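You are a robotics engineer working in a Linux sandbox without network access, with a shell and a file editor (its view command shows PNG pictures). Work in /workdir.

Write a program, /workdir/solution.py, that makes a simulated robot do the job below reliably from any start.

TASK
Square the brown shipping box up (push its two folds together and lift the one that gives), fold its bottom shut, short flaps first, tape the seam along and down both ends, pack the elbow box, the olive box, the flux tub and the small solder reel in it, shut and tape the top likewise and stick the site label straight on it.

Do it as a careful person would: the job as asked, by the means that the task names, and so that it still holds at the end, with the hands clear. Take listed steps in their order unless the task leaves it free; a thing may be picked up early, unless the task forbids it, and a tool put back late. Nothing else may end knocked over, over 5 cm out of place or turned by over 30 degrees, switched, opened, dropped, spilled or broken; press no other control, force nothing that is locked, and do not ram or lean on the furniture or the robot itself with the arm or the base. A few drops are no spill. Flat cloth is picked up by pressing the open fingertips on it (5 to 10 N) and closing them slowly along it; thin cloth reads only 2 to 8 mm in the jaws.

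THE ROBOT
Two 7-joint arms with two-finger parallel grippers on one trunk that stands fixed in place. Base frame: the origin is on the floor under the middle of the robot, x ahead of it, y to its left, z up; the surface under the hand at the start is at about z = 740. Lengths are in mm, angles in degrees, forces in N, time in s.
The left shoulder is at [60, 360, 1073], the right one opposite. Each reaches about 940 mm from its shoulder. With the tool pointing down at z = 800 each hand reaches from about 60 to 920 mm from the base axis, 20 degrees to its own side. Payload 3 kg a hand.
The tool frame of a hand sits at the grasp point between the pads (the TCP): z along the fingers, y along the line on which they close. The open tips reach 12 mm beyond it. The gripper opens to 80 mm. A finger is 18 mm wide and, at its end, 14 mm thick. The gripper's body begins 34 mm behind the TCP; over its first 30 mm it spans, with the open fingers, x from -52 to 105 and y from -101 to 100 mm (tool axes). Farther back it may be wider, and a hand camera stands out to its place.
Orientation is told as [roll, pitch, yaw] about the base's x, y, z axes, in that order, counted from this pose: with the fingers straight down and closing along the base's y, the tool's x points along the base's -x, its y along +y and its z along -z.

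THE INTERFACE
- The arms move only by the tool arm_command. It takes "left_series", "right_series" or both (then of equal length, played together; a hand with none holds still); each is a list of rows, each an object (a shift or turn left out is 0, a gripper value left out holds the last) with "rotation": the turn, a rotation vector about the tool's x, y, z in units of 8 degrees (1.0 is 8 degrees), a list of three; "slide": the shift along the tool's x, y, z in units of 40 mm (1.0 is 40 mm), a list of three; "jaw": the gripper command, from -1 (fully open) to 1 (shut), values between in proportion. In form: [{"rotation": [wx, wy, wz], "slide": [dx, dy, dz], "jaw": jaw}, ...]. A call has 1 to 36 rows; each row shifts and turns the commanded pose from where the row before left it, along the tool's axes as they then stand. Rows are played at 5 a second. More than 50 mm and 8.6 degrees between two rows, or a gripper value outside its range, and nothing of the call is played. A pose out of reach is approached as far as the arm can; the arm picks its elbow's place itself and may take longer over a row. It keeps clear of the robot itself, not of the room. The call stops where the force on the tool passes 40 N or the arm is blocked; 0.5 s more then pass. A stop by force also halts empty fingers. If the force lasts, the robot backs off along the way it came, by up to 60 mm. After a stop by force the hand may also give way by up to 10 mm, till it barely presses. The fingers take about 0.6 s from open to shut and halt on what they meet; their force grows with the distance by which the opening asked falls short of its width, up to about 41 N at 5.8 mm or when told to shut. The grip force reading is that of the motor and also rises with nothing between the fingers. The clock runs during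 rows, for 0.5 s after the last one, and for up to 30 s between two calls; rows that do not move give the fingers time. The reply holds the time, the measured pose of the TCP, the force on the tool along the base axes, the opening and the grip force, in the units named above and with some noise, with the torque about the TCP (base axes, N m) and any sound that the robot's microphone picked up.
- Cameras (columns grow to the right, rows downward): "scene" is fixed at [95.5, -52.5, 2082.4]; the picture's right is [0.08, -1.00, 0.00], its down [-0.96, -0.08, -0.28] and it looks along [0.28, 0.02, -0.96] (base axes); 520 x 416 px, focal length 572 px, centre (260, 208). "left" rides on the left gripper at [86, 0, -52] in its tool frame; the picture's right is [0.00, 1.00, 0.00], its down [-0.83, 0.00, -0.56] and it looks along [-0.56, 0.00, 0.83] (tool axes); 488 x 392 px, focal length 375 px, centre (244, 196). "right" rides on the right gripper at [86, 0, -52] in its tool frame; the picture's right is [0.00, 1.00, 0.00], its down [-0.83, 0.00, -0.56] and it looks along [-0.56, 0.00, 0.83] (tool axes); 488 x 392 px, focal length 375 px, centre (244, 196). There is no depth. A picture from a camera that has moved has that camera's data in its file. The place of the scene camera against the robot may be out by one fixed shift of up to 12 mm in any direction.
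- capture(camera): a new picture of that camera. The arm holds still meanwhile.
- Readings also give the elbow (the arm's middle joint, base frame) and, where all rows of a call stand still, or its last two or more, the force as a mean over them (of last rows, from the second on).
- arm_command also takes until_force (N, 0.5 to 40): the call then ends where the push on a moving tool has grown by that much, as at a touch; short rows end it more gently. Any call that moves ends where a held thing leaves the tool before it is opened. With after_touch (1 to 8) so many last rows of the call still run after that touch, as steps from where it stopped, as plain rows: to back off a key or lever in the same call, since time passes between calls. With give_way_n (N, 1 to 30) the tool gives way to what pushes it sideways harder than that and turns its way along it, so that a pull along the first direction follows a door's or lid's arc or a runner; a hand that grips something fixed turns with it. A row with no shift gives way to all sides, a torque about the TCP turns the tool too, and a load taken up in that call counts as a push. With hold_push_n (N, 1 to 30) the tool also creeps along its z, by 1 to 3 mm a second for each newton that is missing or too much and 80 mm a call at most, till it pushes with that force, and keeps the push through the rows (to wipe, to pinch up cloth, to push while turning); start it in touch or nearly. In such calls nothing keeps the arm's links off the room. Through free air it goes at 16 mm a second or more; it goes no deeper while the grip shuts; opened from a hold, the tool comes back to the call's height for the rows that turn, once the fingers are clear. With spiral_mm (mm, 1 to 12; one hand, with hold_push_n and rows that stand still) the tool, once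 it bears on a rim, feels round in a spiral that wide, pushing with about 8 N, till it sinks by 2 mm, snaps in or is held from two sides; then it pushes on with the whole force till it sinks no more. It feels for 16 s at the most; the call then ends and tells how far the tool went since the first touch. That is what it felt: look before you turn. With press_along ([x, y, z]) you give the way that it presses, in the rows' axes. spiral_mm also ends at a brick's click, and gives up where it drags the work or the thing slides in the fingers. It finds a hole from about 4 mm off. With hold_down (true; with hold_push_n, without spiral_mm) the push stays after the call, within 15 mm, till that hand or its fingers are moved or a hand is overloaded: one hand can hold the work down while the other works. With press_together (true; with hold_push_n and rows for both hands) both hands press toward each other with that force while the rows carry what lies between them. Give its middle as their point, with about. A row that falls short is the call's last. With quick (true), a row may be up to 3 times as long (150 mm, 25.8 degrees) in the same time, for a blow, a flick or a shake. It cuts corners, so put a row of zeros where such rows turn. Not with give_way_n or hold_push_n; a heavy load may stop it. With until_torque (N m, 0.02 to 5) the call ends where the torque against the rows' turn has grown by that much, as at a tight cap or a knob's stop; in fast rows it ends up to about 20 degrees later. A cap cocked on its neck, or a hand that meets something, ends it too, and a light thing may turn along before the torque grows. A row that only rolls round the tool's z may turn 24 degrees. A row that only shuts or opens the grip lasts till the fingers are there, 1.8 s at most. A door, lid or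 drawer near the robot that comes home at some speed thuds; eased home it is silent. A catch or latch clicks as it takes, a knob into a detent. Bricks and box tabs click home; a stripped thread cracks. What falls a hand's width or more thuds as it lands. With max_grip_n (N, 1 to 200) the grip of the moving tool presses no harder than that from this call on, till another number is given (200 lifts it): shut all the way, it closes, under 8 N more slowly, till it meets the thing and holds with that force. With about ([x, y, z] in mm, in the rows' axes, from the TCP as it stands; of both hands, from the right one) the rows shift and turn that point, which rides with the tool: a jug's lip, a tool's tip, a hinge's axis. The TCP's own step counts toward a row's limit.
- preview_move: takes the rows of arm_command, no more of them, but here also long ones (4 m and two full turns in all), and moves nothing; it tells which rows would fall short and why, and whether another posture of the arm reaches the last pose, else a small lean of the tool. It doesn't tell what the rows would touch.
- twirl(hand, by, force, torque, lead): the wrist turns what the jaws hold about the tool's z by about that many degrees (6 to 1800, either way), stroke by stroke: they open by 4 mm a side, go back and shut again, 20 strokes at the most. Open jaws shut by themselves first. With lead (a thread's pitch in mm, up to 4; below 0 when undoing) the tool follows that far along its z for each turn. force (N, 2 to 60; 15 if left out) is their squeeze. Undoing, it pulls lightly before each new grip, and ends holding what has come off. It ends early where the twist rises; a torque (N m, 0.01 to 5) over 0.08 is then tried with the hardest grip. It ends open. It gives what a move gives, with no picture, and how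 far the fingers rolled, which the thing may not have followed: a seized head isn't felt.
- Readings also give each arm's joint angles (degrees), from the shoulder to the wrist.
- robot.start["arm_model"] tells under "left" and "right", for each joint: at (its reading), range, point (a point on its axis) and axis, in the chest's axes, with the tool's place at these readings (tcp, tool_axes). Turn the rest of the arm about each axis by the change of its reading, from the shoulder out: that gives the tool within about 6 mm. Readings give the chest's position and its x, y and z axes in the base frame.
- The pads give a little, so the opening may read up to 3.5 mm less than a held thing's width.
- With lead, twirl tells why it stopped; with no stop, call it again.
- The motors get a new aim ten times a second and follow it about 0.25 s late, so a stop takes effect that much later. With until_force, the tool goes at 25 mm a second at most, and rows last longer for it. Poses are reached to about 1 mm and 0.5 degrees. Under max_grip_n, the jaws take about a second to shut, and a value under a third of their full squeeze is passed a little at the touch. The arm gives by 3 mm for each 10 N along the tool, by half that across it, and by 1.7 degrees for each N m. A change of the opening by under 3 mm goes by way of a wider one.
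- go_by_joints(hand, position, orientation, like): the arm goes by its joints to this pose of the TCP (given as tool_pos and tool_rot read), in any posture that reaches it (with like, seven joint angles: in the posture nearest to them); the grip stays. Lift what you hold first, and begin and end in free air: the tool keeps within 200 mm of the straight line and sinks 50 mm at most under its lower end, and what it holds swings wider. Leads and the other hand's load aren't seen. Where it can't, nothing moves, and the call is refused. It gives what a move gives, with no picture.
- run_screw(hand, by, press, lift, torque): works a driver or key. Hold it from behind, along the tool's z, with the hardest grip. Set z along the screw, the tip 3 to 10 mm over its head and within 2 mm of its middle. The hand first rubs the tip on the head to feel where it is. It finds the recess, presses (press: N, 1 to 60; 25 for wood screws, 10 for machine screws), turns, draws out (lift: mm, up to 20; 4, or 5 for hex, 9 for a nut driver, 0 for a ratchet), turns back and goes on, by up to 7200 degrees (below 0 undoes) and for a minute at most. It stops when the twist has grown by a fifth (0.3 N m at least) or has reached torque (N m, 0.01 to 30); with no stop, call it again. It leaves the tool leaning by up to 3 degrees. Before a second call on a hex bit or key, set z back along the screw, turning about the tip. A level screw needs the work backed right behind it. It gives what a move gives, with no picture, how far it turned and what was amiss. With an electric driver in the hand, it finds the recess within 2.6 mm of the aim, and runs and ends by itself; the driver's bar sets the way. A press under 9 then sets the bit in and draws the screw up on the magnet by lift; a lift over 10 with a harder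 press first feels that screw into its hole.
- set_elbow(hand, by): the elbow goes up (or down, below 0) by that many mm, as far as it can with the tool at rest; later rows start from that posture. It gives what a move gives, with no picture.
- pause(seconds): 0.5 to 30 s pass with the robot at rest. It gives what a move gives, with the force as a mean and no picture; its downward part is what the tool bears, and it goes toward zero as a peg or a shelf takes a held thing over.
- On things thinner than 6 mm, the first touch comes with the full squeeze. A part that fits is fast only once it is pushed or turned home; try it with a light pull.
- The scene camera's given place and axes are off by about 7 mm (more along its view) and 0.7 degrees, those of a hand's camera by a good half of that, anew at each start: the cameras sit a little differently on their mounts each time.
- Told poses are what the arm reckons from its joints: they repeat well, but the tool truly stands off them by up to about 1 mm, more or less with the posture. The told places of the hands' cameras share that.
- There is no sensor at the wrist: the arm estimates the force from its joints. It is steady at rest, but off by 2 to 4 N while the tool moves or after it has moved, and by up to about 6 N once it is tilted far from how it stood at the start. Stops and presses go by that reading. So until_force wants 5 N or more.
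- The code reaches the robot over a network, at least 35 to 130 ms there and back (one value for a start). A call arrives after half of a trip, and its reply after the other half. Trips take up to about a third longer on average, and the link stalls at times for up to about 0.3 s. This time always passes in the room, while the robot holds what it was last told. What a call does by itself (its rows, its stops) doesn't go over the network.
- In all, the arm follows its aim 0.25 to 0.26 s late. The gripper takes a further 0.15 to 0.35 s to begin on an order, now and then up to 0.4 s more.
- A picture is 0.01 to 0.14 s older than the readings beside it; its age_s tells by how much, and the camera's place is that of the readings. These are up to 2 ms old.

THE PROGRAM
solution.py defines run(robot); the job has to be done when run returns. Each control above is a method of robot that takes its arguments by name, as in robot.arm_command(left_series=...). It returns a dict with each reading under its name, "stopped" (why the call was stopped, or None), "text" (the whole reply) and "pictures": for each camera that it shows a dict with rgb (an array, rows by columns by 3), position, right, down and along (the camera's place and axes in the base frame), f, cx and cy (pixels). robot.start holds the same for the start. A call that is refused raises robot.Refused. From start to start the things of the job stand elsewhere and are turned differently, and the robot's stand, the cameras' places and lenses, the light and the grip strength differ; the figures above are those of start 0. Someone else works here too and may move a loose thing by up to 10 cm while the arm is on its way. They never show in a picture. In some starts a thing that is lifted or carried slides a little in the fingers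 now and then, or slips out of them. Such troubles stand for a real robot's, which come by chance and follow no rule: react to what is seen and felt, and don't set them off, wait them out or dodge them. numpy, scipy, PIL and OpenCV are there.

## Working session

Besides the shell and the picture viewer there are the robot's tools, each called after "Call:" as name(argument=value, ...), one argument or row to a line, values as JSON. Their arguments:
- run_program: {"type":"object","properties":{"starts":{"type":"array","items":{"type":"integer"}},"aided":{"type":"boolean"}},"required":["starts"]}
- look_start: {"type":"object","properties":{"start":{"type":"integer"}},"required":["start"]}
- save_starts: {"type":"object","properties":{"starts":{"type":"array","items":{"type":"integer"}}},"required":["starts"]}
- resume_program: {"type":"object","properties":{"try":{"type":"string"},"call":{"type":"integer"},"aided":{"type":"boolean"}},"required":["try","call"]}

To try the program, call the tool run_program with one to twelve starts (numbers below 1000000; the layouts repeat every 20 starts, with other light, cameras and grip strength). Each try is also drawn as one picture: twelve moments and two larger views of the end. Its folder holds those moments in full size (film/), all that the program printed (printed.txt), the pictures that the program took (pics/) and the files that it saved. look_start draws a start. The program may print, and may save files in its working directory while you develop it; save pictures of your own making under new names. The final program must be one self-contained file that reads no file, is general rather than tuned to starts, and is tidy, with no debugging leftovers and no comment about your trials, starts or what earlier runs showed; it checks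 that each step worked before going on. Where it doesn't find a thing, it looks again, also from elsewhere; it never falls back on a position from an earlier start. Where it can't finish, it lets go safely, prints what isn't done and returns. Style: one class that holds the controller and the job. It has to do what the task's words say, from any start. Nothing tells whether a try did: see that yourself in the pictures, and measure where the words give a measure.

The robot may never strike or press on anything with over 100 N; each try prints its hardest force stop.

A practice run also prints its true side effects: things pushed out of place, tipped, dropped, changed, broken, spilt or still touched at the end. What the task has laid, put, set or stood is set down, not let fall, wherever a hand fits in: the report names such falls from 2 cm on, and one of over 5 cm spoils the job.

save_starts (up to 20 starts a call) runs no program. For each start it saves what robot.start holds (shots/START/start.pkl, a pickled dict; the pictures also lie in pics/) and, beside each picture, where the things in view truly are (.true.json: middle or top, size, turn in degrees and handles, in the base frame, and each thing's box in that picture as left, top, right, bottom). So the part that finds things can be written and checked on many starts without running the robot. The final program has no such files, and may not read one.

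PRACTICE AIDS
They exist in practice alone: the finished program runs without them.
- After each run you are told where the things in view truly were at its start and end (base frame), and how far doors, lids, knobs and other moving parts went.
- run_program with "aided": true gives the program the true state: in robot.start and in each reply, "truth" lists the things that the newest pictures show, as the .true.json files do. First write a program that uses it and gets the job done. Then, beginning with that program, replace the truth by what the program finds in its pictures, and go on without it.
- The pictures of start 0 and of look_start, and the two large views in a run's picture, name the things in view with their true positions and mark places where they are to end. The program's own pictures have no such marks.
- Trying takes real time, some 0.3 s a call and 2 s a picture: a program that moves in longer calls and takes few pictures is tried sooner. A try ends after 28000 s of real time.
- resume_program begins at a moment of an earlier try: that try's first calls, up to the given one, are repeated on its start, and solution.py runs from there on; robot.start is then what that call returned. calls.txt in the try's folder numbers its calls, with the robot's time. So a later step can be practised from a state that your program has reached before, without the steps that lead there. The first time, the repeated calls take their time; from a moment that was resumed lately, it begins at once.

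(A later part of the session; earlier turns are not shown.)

Call:
run_program(
  starts=[3,5,7,4],
)

```text
start 3: the program ran to its end; ended at 316 s after 130 calls; force stops 0; side effects: none; picture: runs/088_start3/film.png
truly, at the start (base frame, mm): elbow box middle [404.0, 86.0, 764.0], turned 96.0 degrees; brown shipping box inside top [401.0, -185.0, 828.0], turned -74.0 degrees; olive box middle [484.0, 192.0, 760.0], turned 96.0 degrees; flux tub middle [394.0, 186.0, 764.0], turned 96.0 degrees; small solder reel middle [494.0, 91.0, 759.0], turned 96.0 degrees; site label middle [663.0, 139.0, 815.0], turned -66.0 degrees; label feeder middle [686.0, 149.0, 777.0], turned -66.0 degrees; order tray middle [444.0, 136.0, 746.0], turned 96.0 degrees; brown shipping box back top flap middle [580.0, -311.0, 752.0], turned to 0.0 degrees (shut 90.0, open 0.0); brown shipping box back wall middle [490.0, -337.0, 752.0], turned to 178.0 degrees (shut 90.0, open 0.0); shipping box leaflet middle [870.0, -298.0, 873.0], turned -103.0 degrees; brown shipping box back bottom flap middle [399.0, -362.0, 752.0], turned to 0.0 degrees (shut 90.0, open 0.0); red tape gun middle [533.0, -552.0, 769.0], turned -18.0 degrees; brown shipping box front top flap middle [535.0, -148.0, 742.0], turned to 0.0 degrees (shut 90.0, open 0.0); brown shipping box left top flap middle [521.0, -115.0, 749.0], turned to 0.0 degrees (shut 90.0, open 0.0); brown shipping box left wall middle [435.0, -139.0, 749.0], turned to 2.0 degrees (shut 90.0, open 0.0)
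truly, at the end (base frame, mm): brown shipping box middle [406.0, -153.0, 876.0], turned -94.0 degrees; elbow box middle [404.0, 86.0, 764.0], turned 96.0 degrees; brown shipping box inside top [492.0, -159.0, 921.0], turned -94.0 degrees; olive box middle [484.0, 192.0, 760.0], turned 96.0 degrees; flux tub middle [394.0, 186.0, 764.0], turned 96.0 degrees; small solder reel middle [494.0, 91.0, 759.0], turned 96.0 degrees; site label middle [663.0, 139.0, 815.0], turned -66.0 degrees; brown shipping box right bottom flap middle [486.0, -237.0, 923.0], turned to 90.9 degrees (shut 90.0, open 0.0); brown shipping box right wall middle [484.0, -280.0, 876.0], turned to 90.8 degrees (shut 90.0, open 0.0); red tape gun middle [540.0, -571.0, 769.0], turned -18.0 degrees; brown shipping box front bottom flap middle [449.0, -156.0, 927.0], turned to 90.3 degrees (shut 90.0, open 0.0); brown shipping box back bottom flap middle [536.0, -160.0, 927.0], turned to 90.2 degrees (shut 90.0, open 0.0); brown shipping box right top flap middle [484.0, -280.0, 787.0], turned to -0.0 degrees (shut 90.0, open 0.0); brown shipping box left wall middle [501.0, -37.0, 876.0], turned to 90.8 degrees (shut 90.0, open 0.0); order tray middle [444.0, 136.0, 746.0], turned 96.0 degrees; brown shipping box left bottom flap middle [499.0, -80.0, 923.0], turned to 90.5 degrees (shut 90.0, open 0.0)
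truly, parts that move: brown shipping box back top flap turns from 90 (shut) to 0 (open) degrees: 0 at the start, -1.1 to 0.9 on the way, 0.3 at the end; brown shipping box back wall turns from 90 (shut) to 0 (open) degrees: 178 at the start, 48.5 to 178 on the way, 89.2 at the end; brown shipping box back bottom flap turns from 90 (shut) to 0 (open) degrees: 0 at the start, 0 to 90.3 on the way, 90.2 at the end; brown shipping box front top flap turns from 90 (shut) to 0 (open) degrees: 0 at the start, 0 to 2.5 on the way, 1.4 at the end; brown shipping box left top flap turns from 90 (shut) to 0 (open) degrees: 0 at the start, 0 to 0 on the way, 0 at the end; brown shipping box left wall turns from 90 (shut) to 0 (open) degrees: 2 at the start, 2 to 131.5 on the way, 90.8 at the end; brown shipping box front bottom flap turns from 90 (shut) to 0 (open) degrees: 0 at the start, 0 to 90.3 on the way, 90.3 at the end; brown shipping box left bottom flap turns from 90 (shut) to 0 (open) degrees: 0 at the start, 0 to 148.6 on the way, 90.5 at the end
DONE

start 5: the program ran to its end; ended at 325 s after 131 calls; force stops 0; side effects: none; picture: runs/088_start5/film.png
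truly, at the start (base frame, mm): elbow box middle [335.0, 120.0, 764.0], turned 68.0 degrees; brown shipping box inside top [389.0, -219.0, 828.0], turned -83.0 degrees; olive box middle [455.0, 177.0, 760.0], turned 68.0 degrees; flux tub middle [373.0, 213.0, 764.0], turned 68.0 degrees; small solder reel middle [417.0, 82.0, 759.0], turned 68.0 degrees; site label middle [597.0, 27.0, 815.0], turned -69.0 degrees; label feeder middle [621.0, 36.0, 777.0], turned -69.0 degrees; brown shipping box back top flap middle [546.0, -372.0, 752.0], turned to 0.0 degrees (shut 90.0, open 0.0); brown shipping box back wall middle [453.0, -383.0, 752.0], turned to 178.0 degrees (shut 90.0, open 0.0); order tray middle [394.0, 145.0, 746.0], turned 68.0 degrees; brown shipping box front top flap middle [526.0, -203.0, 742.0], turned to 0.0 degrees (shut 90.0, open 0.0); brown shipping box left top flap middle [518.0, -168.0, 749.0], turned to 0.0 degrees (shut 90.0, open 0.0); brown shipping box back bottom flap middle [360.0, -394.0, 752.0], turned to 0.0 degrees (shut 90.0, open 0.0); brown shipping box left wall middle [429.0, -179.0, 749.0], turned to 2.0 degrees (shut 90.0, open 0.0); red tape gun middle [451.0, -627.0, 769.0], turned 13.0 degrees; shipping box leaflet middle [865.0, -195.0, 873.0], turned -86.0 degrees
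truly, at the end (base frame, mm): brown shipping box middle [402.0, -194.0, 876.0], turned -95.0 degrees; elbow box middle [335.0, 120.0, 764.0], turned 68.0 degrees; brown shipping box inside top [488.0, -201.0, 921.0], turned -95.0 degrees; olive box middle [455.0, 177.0, 760.0], turned 68.0 degrees; flux tub middle [373.0, 213.0, 764.0], turned 68.0 degrees; small solder reel middle [417.0, 82.0, 759.0], turned 68.0 degrees; site label middle [597.0, 27.0, 815.0], turned -69.0 degrees; brown shipping box right bottom flap middle [481.0, -278.0, 923.0], turned to 90.8 degrees (shut 90.0, open 0.0); brown shipping box right wall middle [479.0, -321.0, 876.0], turned to 91.1 degrees (shut 90.0, open 0.0); brown shipping box front bottom flap middle [445.0, -198.0, 927.0], turned to 90.3 degrees (shut 90.0, open 0.0); brown shipping box back bottom flap middle [532.0, -201.0, 927.0], turned to 90.2 degrees (shut 90.0, open 0.0); red tape gun middle [454.0, -639.0, 769.0], turned 5.0 degrees; brown shipping box right top flap middle [478.0, -321.0, 787.0], turned to -0.0 degrees (shut 90.0, open 0.0); brown shipping box back wall middle [575.0, -205.0, 876.0], turned to 88.9 degrees (shut 90.0, open 0.0); order tray middle [394.0, 145.0, 746.0], turned 68.0 degrees; brown shipping box left bottom flap middle [496.0, -121.0, 923.0], turned to 90.4 degrees (shut 90.0, open 0.0)
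truly, parts that move: brown shipping box back top flap turns from 90 (shut) to 0 (open) degrees: 0 at the start, -0.8 to 0.7 on the way, 0.1 at the end; brown shipping box back wall turns from 90 (shut) to 0 (open) degrees: 178 at the start, 48.5 to 178 on the way, 88.9 at the end; brown shipping box front top flap turns from 90 (shut) to 0 (open) degrees: 0 at the start, 0 to 3.2 on the way, 2 at the end; brown shipping box left top flap turns from 90 (shut) to 0 (open) degrees: 0 at the start, 0 to 0 on the way, 0 at the end; brown shipping box back bottom flap turns from 90 (shut) to 0 (open) degrees: 0 at the start, 0 to 90.3 on the way, 90.2 at the end; brown shipping box left wall turns from 90 (shut) to 0 (open) degrees: 2 at the start, 2 to 131.5 on the way, 91.1 at the end; brown shipping box front bottom flap turns from 90 (shut) to 0 (open) degrees: 0 at the start, 0 to 90.3 on the way, 90.3 at the end; brown shipping box left bottom flap turns from 90 (shut) to 0 (open) degrees: 0 at the start, 0 to 146.2 on the way, 90.4 at the end
DONE

start 7: the program ran to its end; ended at 324 s after 136 calls; force stops 0; side effects: none; picture: runs/088_start7/film.png
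truly, at the start (base frame, mm): elbow box middle [401.0, 276.0, 764.0], turned -23.0 degrees; brown shipping box inside top [419.0, -178.0, 828.0], turned -64.0 degrees; olive box middle [456.0, 155.0, 760.0], turned -23.0 degrees; flux tub middle [493.0, 237.0, 764.0], turned -23.0 degrees; small solder reel middle [362.0, 194.0, 759.0], turned -23.0 degrees; site label middle [638.0, 89.0, 815.0], turned -62.0 degrees; order tray middle [425.0, 217.0, 746.0], turned -23.0 degrees; label feeder middle [661.0, 101.0, 777.0], turned -62.0 degrees; shipping box leaflet middle [831.0, -236.0, 873.0], turned -83.0 degrees; brown shipping box back top flap middle [618.0, -270.0, 752.0], turned to 0.0 degrees (shut 90.0, open 0.0); brown shipping box back wall middle [534.0, -311.0, 752.0], turned to 178.0 degrees (shut 90.0, open 0.0); brown shipping box front top flap middle [544.0, -117.0, 742.0], turned to 0.0 degrees (shut 90.0, open 0.0); brown shipping box left top flap middle [525.0, -87.0, 749.0], turned to 0.0 degrees (shut 90.0, open 0.0); brown shipping box left wall middle [444.0, -127.0, 749.0], turned to 2.0 degrees (shut 90.0, open 0.0); brown shipping box back bottom flap middle [449.0, -352.0, 752.0], turned to 0.0 degrees (shut 90.0, open 0.0); brown shipping box front bottom flap middle [375.0, -199.0, 742.0], turned to 0.0 degrees (shut 90.0, open 0.0)
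truly, at the end (base frame, mm): brown shipping box middle [405.0, -155.0, 876.0], turned -94.0 degrees; brown shipping box inside top [491.0, -161.0, 921.0], turned -94.0 degrees; site label middle [638.0, 89.0, 815.0], turned -62.0 degrees; brown shipping box right bottom flap middle [485.0, -237.0, 923.0], turned to 90.4 degrees (shut 90.0, open 0.0); brown shipping box right wall middle [484.0, -280.0, 876.0], turned to 91.4 degrees (shut 90.0, open 0.0); red tape gun middle [502.0, -585.0, 769.0], turned 6.0 degrees; brown shipping box front bottom flap middle [448.0, -158.0, 927.0], turned to 90.3 degrees (shut 90.0, open 0.0); brown shipping box back bottom flap middle [535.0, -159.0, 927.0], turned to 90.3 degrees (shut 90.0, open 0.0); brown shipping box right top flap middle [484.0, -280.0, 787.0], turned to -0.0 degrees (shut 90.0, open 0.0); brown shipping box left wall middle [499.0, -37.0, 876.0], turned to 91.4 degrees (shut 90.0, open 0.0); brown shipping box left bottom flap middle [497.0, -80.0, 922.0], turned to 91.0 degrees (shut 90.0, open 0.0)
truly, parts that move: brown shipping box back top flap turns from 90 (shut) to 0 (open) degrees: 0 at the start, -1.1 to 0.7 on the way, 0.3 at the end; brown shipping box back wall turns from 90 (shut) to 0 (open) degrees: 178 at the start, 48.2 to 178 on the way, 88.6 at the end; brown shipping box front top flap turns from 90 (shut) to 0 (open) degrees: 0 at the start, 0 to 2.4 on the way, 1 at the end; brown shipping box left top flap turns from 90 (shut) to 0 (open) degrees: 0 at the start, 0 to 0 on the way, 0 at the end; brown shipping box left wall turns from 90 (shut) to 0 (open) degrees: 2 at the start, 2 to 131.8 on the way, 91.4 at the end; brown shipping box back bottom flap turns from 90 (shut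) to 0 (open) degrees: 0 at the start, 0 to 90.3 on the way, 90.3 at the end; brown shipping box front bottom flap turns from 90 (shut) to 0 (open) degrees: 0 at the start, 0 to 90.3 on the way, 90.3 at the end; brown shipping box left bottom flap turns from 90 (shut) to 0 (open) degrees: 0 at the start, 0 to 150.2 on the way, 91 at the end
DONE

start 4: the program ran to its end; ended at 320 s after 124 calls; force stops 0; side effects: none; picture: runs/088_start4/film.png
truly, at the start (base frame, mm): brown shipping box middle [688.0, -158.0, 742.0], turned -66.0 degrees; elbow box middle [593.0, 217.0, 764.0], turned -87.0 degrees; brown shipping box inside top [647.0, -177.0, 828.0], turned -66.0 degrees; olive box middle [508.0, 116.0, 760.0], turned -87.0 degrees; flux tub middle [598.0, 117.0, 764.0], turned -87.0 degrees; small solder reel middle [503.0, 217.0, 759.0], turned -87.0 degrees; site label middle [760.0, 102.0, 815.0], turned -109.0 degrees; brown shipping box left bottom flap middle [591.0, -163.0, 749.0], turned to 0.0 degrees (shut 90.0, open 0.0); brown shipping box front bottom flap middle [602.0, -197.0, 742.0], turned to 0.0 degrees (shut 90.0, open 0.0); order tray middle [550.0, 170.0, 746.0], turned -87.0 degrees; brown shipping box left wall middle [673.0, -126.0, 749.0], turned to 2.0 degrees (shut 90.0, open 0.0); brown shipping box back bottom flap middle [672.0, -352.0, 752.0], turned to 0.0 degrees (shut 90.0, open 0.0); label feeder middle [785.0, 93.0, 777.0], turned -109.0 degrees; brown shipping box back wall middle [757.0, -313.0, 752.0], turned to 178.0 degrees (shut 90.0, open 0.0); brown shipping box left top flap middle [755.0, -89.0, 749.0], turned to 0.0 degrees (shut 90.0, open 0.0); brown shipping box front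 top flap middle [773.0, -120.0, 742.0], turned to 0.0 degrees (shut 90.0, open 0.0)
truly, at the end (base frame, mm): brown shipping box middle [431.0, -155.0, 876.0], turned -94.0 degrees; elbow box middle [593.0, 217.0, 764.0], turned -87.0 degrees; brown shipping box inside top [518.0, -162.0, 921.0], turned -94.0 degrees; olive box middle [508.0, 116.0, 760.0], turned -87.0 degrees; flux tub middle [598.0, 117.0, 764.0], turned -87.0 degrees; small solder reel middle [503.0, 217.0, 759.0], turned -87.0 degrees; site label middle [760.0, 102.0, 815.0], turned -109.0 degrees; brown shipping box right bottom flap middle [512.0, -239.0, 923.0], turned to 90.9 degrees (shut 90.0, open 0.0); brown shipping box right wall middle [509.0, -282.0, 876.0], turned to 90.9 degrees (shut 90.0, open 0.0); brown shipping box front bottom flap middle [475.0, -158.0, 927.0], turned to 90.3 degrees (shut 90.0, open 0.0); brown shipping box back bottom flap middle [562.0, -162.0, 927.0], turned to 90.2 degrees (shut 90.0, open 0.0); brown shipping box right top flap middle [509.0, -282.0, 787.0], turned to -0.0 degrees (shut 90.0, open 0.0); red tape gun middle [612.0, -603.0, 769.0], turned 5.0 degrees; order tray middle [550.0, 170.0, 746.0], turned -87.0 degrees; brown shipping box left wall middle [527.0, -39.0, 876.0], turned to 90.9 degrees (shut 90.0, open 0.0)
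truly, parts that move: brown shipping box left bottom flap turns from 90 (shut) to 0 (open) degrees: 0 at the start, 0 to 147.2 on the way, 90.5 at the end; brown shipping box front bottom flap turns from 90 (shut) to 0 (open) degrees: 0 at the start, 0 to 90.3 on the way, 90.3 at the end; brown shipping box left wall turns from 90 (shut) to 0 (open) degrees: 2 at the start, 2 to 129.8 on the way, 90.9 at the end; brown shipping box back bottom flap turns from 90 (shut) to 0 (open) degrees: 0 at the start, 0 to 90.3 on the way, 90.2 at the end; brown shipping box back wall turns from 90 (shut) to 0 (open) degrees: 178 at the start, 50.2 to 178 on the way, 89.1 at the end; brown shipping box left top flap turns from 90 (shut) to 0 (open) degrees: 0 at the start, 0 to 0 on the way, 0 at the end; brown shipping box front top flap turns from 90 (shut) to 0 (open) degrees: 0 at the start, 0 to 2.5 on the way, 0.8 at the end; brown shipping box back top flap turns from 90 (shut) to 0 (open) degrees: 0 at the start, -1.2 to 1 on the way, 0.5 at the end
DONE
```

```bash
cd /workdir && ls && cat b.sh && wc -l dev/p*.py dev/harness.py && cat dev/p1.py
```

```text
__pycache__
b.sh
crop.py
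dev
mk.sh
mont.py
pics
runs
shots
solution.py
start0
v
#!/bin/bash
# ./b.sh final | ./b.sh [LAST] [run_dir_prefix stage]   (V=1 for forces)
cd /workdir; cat dev/p[1-9].py > solution.py
[ "$1" = final ] && exit
S=None
if [ -n "$2" ]; then f=runs/$2/state$3.pkl; S="'$(base64 -w0 $f)'"; python3 -c "import pickle;print('$f call',pickle.load(open('$f','rb'))[1])"; fi
{ echo "LAST=${1:-99}; VERBOSE=${V:-0}; STATE=$S"; cat dev/harness.py; [ -n "$X" ] && cat $X; } >> solution.py
python3 -m py_compile solution.py
  569 dev/p1.py
  185 dev/p2.py
  286 dev/p3.py
   81 dev/p4.py
   59 dev/p5.py
   31 dev/p9.py
   73 dev/harness.py
 1284 total
"""Sets up a shipping box, packs it, tapes it shut and labels it.

Lengths are in mm and angles in degrees. A pose is a pair (position, axes). A place on the table is
[x, y, yaw]. At the box, v points across it away from the robot and u along its seam to the right.
"""
import math

import cv2
import numpy as np
from scipy.ndimage import map_coordinates
from scipy.optimize import minimize
from scipy.spatial.transform import Rotation

HANDS = ('left', 'right')
UP = np.array([0.0, 0.0, 1.0])
FINGERS_DOWN = np.diag([-1.0, 1.0, -1.0])
SHOULDER = {'left': (60, 360), 'right': (60, -360)}
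HOME = {'left': (450, 300, 1150), 'right': (450, -500, 1150)}
PLAIN_POSTURE = [0, -15, 0, 130, 0, 60, 0]
ELBOW_BACK = [92, 37, -27, 94, -32, 69, -60]
ELBOW_WIDE = [70, -55, -100, 135, -70, 55, -150]
CLAMPING = {'left': [-40, 45, 75, 135, 125, 35, -80], 'right': [-30, 10, 0, 145, 75, 90, -45]}
REACHING_AHEAD = [30, 10, 15, 120, -90, 40, -150]
CAMERA_IN_TOOL = (86, 0, -52)
# Where to look from, in turn: so far ahead of, to the left of and farther from where a thing is expected.
VIEWS = ((0, 0, 0), (0, 0, 120), (-60, 0, 0), (60, 0, 0), (0, 60, 0), (0, -60, 0),
         (-110, 0, 120), (110, 0, 120), (0, 150, 120), (0, -150, 120))
TABLE = 740.0
SAFE_HEIGHT = 1120.0

LONG, SHORT, WALL, FLAP, CARD = 240.0, 170.0, 101.0, 86.0, 3.5
HALF_U, HALF_V = LONG / 2 + CARD, SHORT / 2 + CARD
RIM_INVERTED, RIM_UPRIGHT = TABLE + FLAP + WALL, TABLE + CARD + WALL
TOP_INVERTED, TOP_UPRIGHT = RIM_INVERTED + 2, RIM_UPRIGHT + 1
SPREAD = -22.0
# For each quarter turn of the box: its bottom flaps, the spot (v, z) of the end walls that the fingers hold, the
# angle by which the cameras first stand out towards the robot, the tools' first and last lean, and their opening.
TURNS = {1: ((0, 0), (-10, 52), 60, (28, 28), 50),
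         2: ((90, 90), (-52, 15), 60, (28, 28), 50),
         3: ((90, 90), (-40, 60), 90, (10, 39), 36)}

# The gun as it lies: x towards its nose, z up, from the middle of its outline.
GUN_LEVEL = 769.0
GUN_GRIP = (-127.0, -17.5, 0.0)
GUN_CORE = (33.0, 9.0, 27.0)
GUN_ROLLER = (141.0, -50.0, 0.0)
GUN_REACH = GUN_ROLLER[0] - GUN_GRIP[0]
ROLLER_RADIUS = 12.6
ROLLER_ON_WALL = HALF_U + ROLLER_RADIUS
GUN_HANGING = np.array([[0.0, 0.0, 1.0], [0.0, -1.0, 0.0], [1.0, 0.0, 0.0]])
GUN_IN_LINE = 66.0
NEAREST_GRIP = 312.0
TAIL = 45.0
END_LEAN = -82.0
PADS_GIVE, GAP_PER_DEGREE, MOST_PRISED = 1.8, 0.36, 24.0

TRAY_FLOOR, TRAY_RIM = 744.0, 752.0
# name: length, width, height, colour of the top, place across the box, the item that it stands on
ITEMS = {
    'elbow box': (76, 48, 40, 'blue', 40, None),
    'olive box': (54, 40, 32, 'yellow', -32, None),
    'flux tub': (52, 52, 40, 'red', 33, 'elbow box'),
    'small solder reel': (52, 52, 30, 'green', -29, 'olive box'),
}
LABEL_LENGTH, LABEL_WIDTH, LABEL_LEVEL, LABEL_ACROSS = 114.0, 76.0, 815.0, -43.0


class Trouble(Exception):
    """A step did not go as it should."""


def vec(*values):
    return np.array(values, float)


def sind(angle):
    return math.sin(math.radians(angle))


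def cosd(angle):
    return math.cos(math.radians(angle))


def wrap(angle, period=360):
    return (angle + period / 2) % period - period / 2


def turned(axis, angle):
    return Rotation.from_rotvec(np.asarray(axis, float) * math.radians(angle)).as_matrix()


def tool_axes(along, camera_side):
    """The axes of a tool whose fingers point one way while its camera stands out to another."""
    z = along / np.linalg.norm(along)
    x = camera_side - (camera_side @ z) * z
    x = x / np.linalg.norm(x)
    return np.column_stack([x, np.cross(z, x), z])


def touching(point, axes, spot):
    """The pose that brings a spot of the tool to a point."""
    return point - axes @ vec(*spot), axes


def shifted(pose, shift):
    return pose[0] + shift, pose[1]


def box_frame(place, height):
    """The middle of a place at some height, with its directions u and v."""
    v = vec(cosd(place[2]), sind(place[2]), 0)
    return vec(place[0], place[1], height), np.cross(v, UP), v


def block(xs, ys, zs):
    return np.array([(x, y, z) for x in xs for y in ys for z in zs], float)


def drum(x, y, radius, zs):
    return np.array([(x + radius * cosd(a), y + radius * sind(a), z) for a in range(0, 360, 15) for z in zs])


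def carton(quarters, bottom, top):
    """The squared box on the table as a shape.

    It has been rolled away from the robot by so many quarter turns from upright; bottom and top
    are the angles by which its (short, long) flaps are folded in.
    """
    plates = []
    for reach, span, order, kind in ((HALF_U, HALF_V, [1, 0, 2], 0), (HALF_V, HALF_U, [0, 1, 2], 1)):
        for side in (1, -1):
            plates.append(block([side * reach], [-span, span], [-WALL / 2, WALL / 2])[:, order])
            for end, angle in ((-1, bottom[kind]), (1, top[kind])):
                hinge = WALL / 2 + CARD * sind(angle)
                edges = ((reach, hinge), (reach - FLAP * sind(angle), hinge + FLAP * cosd(angle)))
                plates.append(np.array([(side * a, b, end * z) for a, z in edges for b in (-span, span)])[:, order])
    plates = np.array(plates) @ turned((0, 1, 0), 90 * quarters).T
    return {'brown': list(plates + UP * (TABLE - plates[..., 2].min()))}


def item_top(name, level=TRAY_FLOOR):
    length, width, height, colour = ITEMS[name][:4]
    z = [level + height]
    if length == width:
        return {colour: [drum(0, 0, width / 2, z)]}
    ends = [-length / 2, length / 2]
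    return {colour: [block(ends, [1, width / 2], z)], 'white': [block(ends, [-width / 2, 1], z)]}


def label_sheet(level):
    return {'white': [block([-LABEL_LENGTH / 2, LABEL_LENGTH / 2], [-LABEL_WIDTH / 2, LABEL_WIDTH / 2], [level])]}


def outline(corners, place):
    return ((corners @ turned(UP, place[2]).T)[:, :2] + place[:2]).astype(np.float32)


def depth_in(corners, point):
    """How deep a point lies within an outline; below 0 outside."""
    return cv2.pointPolygonTest(cv2.convexHull(corners), (float(point[0]), float(point[1])), True)


def hand_underside(gap):
    return np.vstack([block([-31, 31], np.linspace(-101, 101, 9), [-34]), block([-52], [-17, 17], [-45, -62, -80]),
                      block([45, 65, 85, 105], [-20, 20], [-37]), block([-9, 9], [-gap / 2 - 14, gap / 2 + 14], [12])])


# A shape names, for each colour, the convex pieces that show it.
FLAT_BOX = {'brown': [block([-136, 136], [-205, 205], [TABLE + 8])]}
LABEL_ON_FEEDER = {**label_sheet(LABEL_LEVEL), 'dark': [block([62, 80], [-50, 50], [812])]
                   + [block([-15, 62], [side * 43, side * 54], [812]) for side in (1, -1)]}
GUN_OUTLINE = np.vstack([drum(33, 9, 55, [0]), block([-153, -90], [-28, -7], [0]), drum(141, -50, 13, [0])[::3]])
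LYING_GUN = {'red': [drum(33, 9, 38, [797]), block([-153, -24], [-28, -7], [754, 785])],
             'brown': [drum(33 + 47 * cosd(a), 9 + 47 * sind(a), 6, [794]) for a in range(0, 360, 20)]}


class Packer:
    def __init__(self, robot):
        self.robot = robot
        self.readings = {}
        self.note(robot.start)
        self.aim = {hand: self.pose(hand) for hand in HANDS}
        self.mount_error = {hand: np.zeros(3) for hand in HANDS}
        self.colour_cast = {hand: np.zeros(2) for hand in HANDS}
        self.view = None
        self.box = None
        self.gun = None
        self.gun_home = None
        self.elbow_room = None
        self.label = None
        self.items = {}
        self.lying_place = None
        self.work_place = None
        self.roller_in_tool = None
        self.gun_in_tool = None
        self.core_size = None
        self.handle_width = None

    # ---------------------------------------------------------------- moving

    def note(self, reply):
        self.readings.update(reply)
        return reply

    def pose(self, hand):
        turn = Rotation.from_euler('xyz', self.readings[hand + '_tool_rot'], degrees=True).as_matrix()
        return vec(*self.readings[hand + '_tool_pos']), turn @ FINGERS_DOWN

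    def force(self, hand):
        return vec(*self.readings[hand + '_ft_force'])

    def opening(self, hand):
        return self.readings[hand + '_finger_gap']

    def heard(self):
        return ' '.join(line for line in self.readings['text'].splitlines() if line.startswith('heard'))

    def pause(self, seconds):
        self.note(self.robot.pause(seconds=seconds))

    def grip(self, hand, gap, squeeze=200):
        rows = [{'jaw': 1 - gap / 40}] + [{}] * 3
        self.note(self.robot.arm_command(**{hand + '_series': rows}, max_grip_n=squeeze))

    def rows_through(self, ways, step, turn):
        """Rows that lead each hand from its commanded pose through its list of poses, in step."""
        rows = {hand: [] for hand in ways}
        at = {hand: self.aim[hand] for hand in ways}
        for k in range(max(map(len, ways.values()))):
            goals = {hand: way[min(k, len(way) - 1)] for hand, way in ways.items()}
            shifts = {hand: goals[hand][0] - at[hand][0] for hand in ways}
            turns = {hand: Rotation.from_matrix(at[hand][1].T @ goals[hand][1]).as_rotvec() for hand in ways}
            count = math.ceil(max([0.5] + [np.linalg.norm(shifts[hand]) / step for hand in ways]
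                                  + [math.degrees(np.linalg.norm(turns[hand])) / turn for hand in ways]))
            for hand in ways:
                for i in range(count):
                    axes = at[hand][1] @ Rotation.from_rotvec(turns[hand] * i / count).as_matrix()
                    rows[hand].append({'slide': (axes.T @ shifts[hand] / count / 40).tolist(),
                                       'rotation': (np.degrees(turns[hand]) / count / 8).tolist()})
            at = goals
        return rows

    def attempt(self, left=None, right=None, step=45, turn=8, gap=None, pressing=False, **options):
        """Moves through lists of poses and tells whether the hands got to the end.

        A hand that is pressing goes on from its commanded pose, a free one from its measured pose.
        """
        ways = {hand: way for hand, way in zip(HANDS, (left, right)) if way}
        if not pressing:
            self.aim.update({hand: self.pose(hand) for hand in ways})
        rows = self.rows_through(ways, step, turn)
        if gap is not None:
            for series in rows.values():
                series[0]['jaw'] = 1 - gap / 40
        for first in range(0, max(map(len, rows.values())), 36):
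            part = {hand + '_series': series[first:first + 36] for hand, series in rows.items()}
            reply = self.note(self.robot.arm_command(**part, **options))
            if reply['stopped'] or 'out of reach' in reply['text']:
                self.aim.update({hand: self.pose(hand) for hand in ways})
                return False
        self.aim.update({hand: way[-1] for hand, way in ways.items()})
        return True

    def move(self, *ways, **options):
        if not self.attempt(*ways, **options):
            raise Trouble(self.readings['stopped'] or 'a pose was out of reach')

    def move_both(self, pairs, **options):
        self.move([pair[0] for pair in pairs], [pair[1] for pair in pairs], **options)

    @staticmethod
    def tilt_and_yaw(axes, near):
        """Splits an orientation into a tilt and a yaw, which is counted within half a turn of a given one."""
        hinge = np.cross(-UP, axes[:, 2])
        size = np.linalg.norm(hinge)
        tilt = hinge / max(size, 1e-9) * math.atan2(size, -axes[2, 2])
        level = Rotation.from_rotvec(-tilt).as_matrix() @ axes @ FINGERS_DOWN
        return np.append(tilt, near + wrap(math.degrees(math.atan2(level[1, 0], level[0, 0])) - near))

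    def way_over(self, hand, goal, height):
        """Up to a height, across while the wrist turns the way that it can, and down to a pose."""
        sense = 1 if hand == 'left' else -1
        rolled = sense * (self.readings[hand + '_joint angles'][6] - 30)
        ends = [np.concatenate([position[:2], [max(position[2], height)], self.tilt_and_yaw(axes, near)])
                for (position, axes), near in ((self.pose(hand), rolled), (goal, -sense * 75))]
        return [(at[:3], Rotation.from_rotvec(at[3:6]).as_matrix() @ turned(UP, at[6]) @ FINGERS_DOWN)
                for at in np.linspace(*ends, 7)] + [goal]

    def travel(self, left=None, right=None, height=SAFE_HEIGHT, gap=None):
        goals = {hand: goal for hand, goal in zip(HANDS, (left, right)) if goal}
        if self.attempt(**{hand: self.way_over(hand, goal, height) for hand, goal in goals.items()}, gap=gap):
            return
        if self.readings['stopped']:
            raise Trouble(self.readings['stopped'])
        for hand, goal in goals.items():
            way = self.way_over(hand, goal, height)
            if self.attempt(**{hand: way}):
                continue
            self.swing(hand, way[-2])
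            self.move(**{hand: [goal]})

    def swing(self, hand, pose, **options):
        orientation = Rotation.from_matrix(pose[1] @ FINGERS_DOWN).as_euler('xyz', degrees=True)
        try:
            self.note(self.robot.go_by_joints(hand=hand, position=pose[0].tolist(),
                                              orientation=orientation.tolist(), **options))
        except self.robot.Refused as refusal:
            raise Trouble(f'the {hand} hand found no way: {refusal}') from refusal

    def reach(self, hand, pose, posture):
        """Takes a hand to a pose in free air, if it can with its arm in a certain posture."""
        try:
            self.swing(hand, pose, like=posture)
        except Trouble:
            self.travel(**{hand: pose})

    def raise_elbow(self, hand, height):
        missing = height - self.readings[hand + '_elbow'][2]
        if missing > 20:
            self.note(self.robot.set_elbow(hand=hand, by=missing))

    def unwind(self, hand):
        """Brings an arm whose shoulder or elbow has wound up back into its plain posture."""
        joints = self.readings[hand + '_joint angles']
        if max(abs(joints[0]), abs(joints[2]), 2 * abs(joints[4])) > 60:
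            self.swing(hand, self.pose(hand), like=PLAIN_POSTURE)

    def go_home(self, *hands):
        self.travel(**{hand: (vec(*HOME[hand]), FINGERS_DOWN) for hand in hands or HANDS})
        for hand in hands or HANDS:
            self.unwind(hand)

    # ---------------------------------------------------------------- seeing

    def calibrate(self, hand, pictures):
        """Reads a camera's colour cast off the table and its mounting error off the open fingertips."""
        rgb = cv2.GaussianBlur(pictures[-1]['rgb'], (0, 0), 1.2) + 4.0
        red, blue = np.log(rgb[..., 0] / rgb[..., 1]), np.log(rgb[..., 2] / rgb[..., 1])
        table = (red < 0.08) & (blue > -0.42) & (red + blue < -0.2) & (rgb[..., 1] > 60)
        if table.mean() > 0.05:
            self.colour_cast[hand] = vec(np.median(red[table]) + 0.13, np.median(blue[table]) + 0.18)
        bright = np.max([cv2.GaussianBlur(picture['rgb'], (0, 0), 0.8).max(2) for picture in pictures], 0)[270:]
        pads = []
        for corner in (bright[:, :160], bright[:, :-161:-1]):
            dark = (corner < np.median(corner[75:95, 55:75]) + 18).astype(np.uint8)
            parts = cv2.connectedComponents(cv2.morphologyEx(dark, cv2.MORPH_OPEN, np.ones((3, 3))))[1]
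            rows, columns = np.nonzero(parts == np.median(parts[75:95, 55:75]))
            if not len(rows) or rows.min() == 0 or columns.max() > 135:
                return
            pads.append((columns.max(), rows.min() + 270))
        (left_reach, left_top), (right_reach, right_top) = pads
        if abs(left_top - right_top) < 7:
            focal, middle_x, middle_y = (pictures[-1][key] for key in ('f', 'cx', 'cy'))
            depth = focal * 80 / (2 * middle_x - left_reach - right_reach - 1)
            self.mount_error[hand] = vec((right_reach - left_reach) / 2 * depth / focal,
                                         32.2 - ((left_top + right_top) / 2 - middle_y) * depth / focal,
                                         101.7 - depth)

    def capture(self, hand):
        return self.robot.capture(camera=hand)['pictures'][hand]

    def develop(self, hand, picture):
        """A picture with its camera's corrected place and, for each colour, how surely each pixel has it."""
        axes = np.column_stack([picture[key] for key in ('right', 'down', 'along')])
        rgb = cv2.GaussianBlur(picture['rgb'], (0, 0), 0.8).astype(np.float32) + 4
        red = np.log(rgb[..., 0] / rgb[..., 1]) - self.colour_cast[hand][0]
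        blue = np.log(rgb[..., 2] / rgb[..., 1]) - self.colour_cast[hand][1]
        value = rgb.max(2) / np.percentile(rgb.max(2), 99.5)

        def surely(*margins):
            return np.clip(np.min(margins, 0), -1, 1).astype(np.float32)

        plain = 4 - np.hypot(red, blue) / 0.07
        colours = {
            'brown': surely((red - 0.06) / 0.08, (-0.27 - blue) / 0.07, (0.85 - red) / 0.1),
            'table': surely((-0.02 - red) / 0.05, (-0.06 - blue) / 0.05, (red + 0.4) / 0.1),
            'red': surely((red - 0.25) / 0.15, (red + blue - 0.15) / 0.15, (blue + 0.4) / 0.1),
            'blue': surely((blue - red - 0.25) / 0.12, blue / 0.05, (value - 0.6) / 0.1),
            'yellow': surely((-0.2 - blue) / 0.1, (0.14 - red) / 0.06, (red + 0.11) / 0.04, (value - 0.7) / 0.1),
            'green': surely((-0.36 - red) / 0.12, (0.05 - blue) / 0.1),
            'dark': surely((0.55 - value) / 0.1, plain),
            'white': surely((value - 0.85) / 0.12, plain),
        }
        for name in ('blue', 'yellow', 'white'):
            colours[name] = cv2.morphologyEx(colours[name], cv2.MORPH_CLOSE, np.ones((7, 7)))
        colours['green'] = cv2.morphologyEx(colours['green'], cv2.MORPH_CLOSE, np.ones((35, 35)))
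        return {'position': vec(*picture['position']) + axes @ self.mount_error[hand], 'axes': axes,
                'focal': picture['f'], 'middle': vec(picture['cx'], picture['cy']) - 0.5, 'colours': colours,
                'warmth': red - blue}

    def look(self, hand):
        self.view = self.develop(hand, self.capture(hand))
        return self.view

    @staticmethod
    def viewpoint(hand, point, distance, slant=19):
        """The pose from which a hand's camera sees a point from the side of that arm's shoulder."""
        azimuth = math.degrees(math.atan2(point[1] - SHOULDER[hand][1], point[0] - SHOULDER[hand][0]))
        axes = turned(UP, azimuth) @ turned((0, 1, 0), 15) @ FINGERS_DOWN
        sight = turned(UP, azimuth) @ vec(sind(slant), 0, -cosd(slant))
        return touching(point - sight * distance, axes, CAMERA_IN_TOOL)

    @staticmethod
    def pixels(view, points):
        seen = (points - view['position']) @ view['axes']
        return view['middle'] + view['focal'] * seen[..., :2] / np.maximum(seen[..., 2:], 1)

    def sample(self, layer, points):
        """The values of a layer of the last picture at some points in space; 0 outside of the picture."""
        return map_coordinates(layer, self.pixels(self.view, points).T[::-1], order=1)

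    @staticmethod
    def on_level(view, pixels, level):
        rays = np.column_stack([(pixels - view['middle']) / view['focal'], np.ones(len(pixels))]) @ view['axes'].T
        return view['position'] + rays * ((level - view['position'][2]) / np.minimum(rays[:, 2:], -0.05))

    def overlap(self, view, shape, origin, axes):
        """The sum of a picture's agreement with a shape over the shape's pixels, and their number."""
        total = count = 0
        for colour, pieces in shape.items():
            mask = np.zeros(view['colours'][colour].shape, np.uint8)
            for piece in pieces:
                corners = np.clip(self.pixels(view, piece @ axes.T + origin), -4000, 4000)
                cv2.fillConvexPoly(mask, cv2.convexHull(np.round(corners * 16).astype(np.int32)), 1, shift=4)
            area = cv2.countNonZero(mask)
            total += cv2.mean(view['colours'][colour], mask)[0] * area
            count += area
        return total, count

    def agreement(self, view, shape, place):
        return self.overlap(view, shape, vec(place[0], place[1], 0), turned(UP, place[2]))

    @staticmethod
    def climb(gain, start, steps):
        for scale in (1.0, 0.4):
            simplex = np.vstack([start, start + np.diag(steps) * scale])
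            start = minimize(lambda x: -gain(x), start, method='Nelder-Mead',
                             options={'initial_simplex': simplex, 'xatol': 0.1, 'fatol': 1e9, 'maxfev': 150}).x
        return start

    def fit(self, view, shape, guess):
        """The place near a guess where a shape agrees best with a picture, and how well (1 at best)."""
        place = self.climb(lambda p: self.agreement(view, shape, p)[0], vec(*guess), (8, 8, 5))
        total, count = self.agreement(view, shape, place)
        return place, total / max(count, 200)

    def spot(self, view, shape, yaws, least=0.6):
        """Searches a whole picture for a shape, from the patches that have its first piece's colour and size."""
        colour, pieces = next(iter(shape.items()))
        single = colour != 'brown'
        corners = pieces[0] if single else np.vstack(pieces)
        size = cv2.contourArea(cv2.convexHull(corners[:, :2].astype(np.float32)))
        level, middle = corners[:, 2].max(), corners.mean(0)
        mask = cv2.morphologyEx((view['colours'][colour] > 0).astype(np.uint8), cv2.MORPH_OPEN, np.ones((3, 3)))
        best, quality = None, least
        for border in cv2.findContours(mask, cv2.RETR_EXTERNAL, cv2.CHAIN_APPROX_SIMPLE)[0]:
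            patch = cv2.convexHull(self.on_level(view, border[:, 0], level)[:, :2].astype(np.float32))
            cut_off = border.min() == 0 or (border[:, 0] >= vec(*mask.shape[::-1]) - 1).any()
            if (single and cut_off) or not 0.45 < cv2.contourArea(patch) / size < (1.9 if single else 4):
                continue
            centre = vec(*cv2.minAreaRect(patch)[0], 0)
            guesses = [np.append((centre - turned(UP, yaw) @ middle)[:2], yaw) for yaw in yaws]
            place, match = self.fit(view, shape, max(guesses, key=lambda p: self.agreement(view, shape, p)[0]))
            if match > quality:
                best, quality = place, match
        return best

    def find(self, name, hand, shape, guess, distance, yaws, slant=19):
        """Looks at where a thing is expected, and round about if it is not there, and returns its place."""
        target = vec(guess[0], guess[1], max(piece[:, 2].max() for pieces in shape.values() for piece in pieces))
        for _ in range(4):
            for ahead, aside, farther in VIEWS:
                pose = self.viewpoint(hand, target + vec(ahead, aside, 0), distance + farther, slant)
                try:
                    self.travel(**{hand: pose}, height=min(SAFE_HEIGHT, pose[0][2] + 80), gap=80)
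                except Trouble:
                    if self.readings['stopped']:
                        raise
                place = self.spot(self.look(hand), shape, yaws)
                if place is not None and math.dist(place[:2], target[:2]) > 0.12 * distance:
                    target[:2] = place[:2]
                    break
                if place is not None and not farther:
                    return place
            else:
                break
        raise Trouble(f'the {name} was not found')

    def still_there(self, hand, shape, place, yaws):
        """A last look before the fingers go down, since someone may have moved the thing."""
        seen = self.spot(self.look(hand), shape, yaws)
        if seen is not None:
            return math.dist(seen[:2], place[:2]) < 12
        total, count = self.agreement(self.view, shape, place)
        return total > -0.4 * count

    def find_box(self, *shapes):
        """Finds the box, which should have the first of some shapes, and tells which of them fits it best."""
        place = self.find('box', 'right', shapes[0], self.box, 370, range(-30, 31, 10))
        places = [self.fit(self.view, shape, place)[0] for shape in shapes]
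        best = int(np.argmax([self.agreement(self.view, *pair)[0] for pair in zip(shapes, places)]))
        self.box = places[best]
        return best

    def expect_box(self, *shapes):
        if self.find_box(*shapes):
            raise Trouble('the box does not look as it should')

    def find_gun(self):
        self.gun = self.find('tape gun', 'right', LYING_GUN, self.gun, 420, range(-60, 61, 8))
        self.gun[2] = wrap(self.gun[2])

    def find_item(self, name):
        self.items[name] = self.find(name, 'left', item_top(name), self.items[name], 280, range(0, 360, 15), 6)
        return self.items[name]

    def survey(self):
        """Looks the table over, and chooses where to lay the squared box and where to work on it."""
        axes = turned((0, 1, 0), 15) @ FINGERS_DOWN
        sought = {'box': (FLAT_BOX, range(-40, 41, 10)), 'tape gun': (LYING_GUN, range(-60, 61, 8)),
                  'label': (LABEL_ON_FEEDER, range(-40, 41, 10))}
        sought.update({name: (item_top(name), range(0, 360, 15)) for name in ITEMS})
        rounds = (((330, 150), (330, -470)), ((440, 260), (380, -230)), ((470, 40), (480, -480)),
                  ((330, 330), (520, -230)), ((380, 40), (400, -650)))
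        pictures = {hand: [self.robot.start['pictures'][hand]] for hand in HANDS}
        found, edges = {}, []
        for number, cameras in enumerate(rounds):
            self.travel(*(touching(vec(x, y, 1270), axes, CAMERA_IN_TOOL) for x, y in cameras), gap=80)
            for hand in HANDS:
                pictures[hand].append(self.capture(hand))
                self.calibrate(hand, pictures[hand])
                view = self.develop(hand, pictures[hand][-1])
                if number == 0:
                    rows = np.nonzero((view['colours']['table'][:, 120:-120] > 0).mean(1) > 0.3)[0]
                    edges += [self.on_level(view, np.array([[view['middle'][0], row]]), TABLE)[0, 0] for row in rows[:1]]
                for name, (shape, yaws) in sought.items():
                    if name not in found and (hand == 'right') == (name in ('box', 'tape gun')):
                        place = self.spot(view, shape, yaws)
                        if place is not None:
                            found[name] = place
            if number and len(found) > 3 and all(name in found or name in ITEMS for name in sought):
                break
        else:
            raise Trouble('not found: ' + ', '.join(name for name in sought if name not in found))
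        self.box, self.gun, self.label = found['box'], found['tape gun'], found['label']
        among_items = np.mean([found[name] for name in ITEMS if name in found], 0)
        self.items = {name: found.get(name, among_items) for name in ITEMS}
        for name in ITEMS:
            if name not in found:
                self.find_item(name)
        x = max([490.0] + [edge + 115 for edge in edges])
        beside = [place[1] - 65 for place in self.items.values()]
        beside += [corner[1] for corner in self.feeder_outline() if corner[0] < x + 180]
        y = float(np.clip(min(beside) - HALF_U - 35, -200, -160))
        self.work_place = vec(x, y, 0)

    def feeder_outline(self):
        return outline(block(np.linspace(-57, 86, 6), [-60, 60], [0]), self.label)

    def obstacles(self, but=None):
        """The things to the left of the box, each as an outline with the height of its top."""
        things = [(outline(np.vstack(sum(item_top(name).values(), [])), place), TRAY_FLOOR + ITEMS[name][2])
                  for name, place in self.items.items() if name != but]
        return things + [(self.feeder_outline(), LABEL_LEVEL)]

    @staticmethod
    def clearance(pose, gap, obstacles):
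        points = hand_underside(gap) @ pose[1].T + pose[0]
        return min(max(point[2] - top, -depth_in(corners, point)) for corners, top in obstacles for point in points)
```

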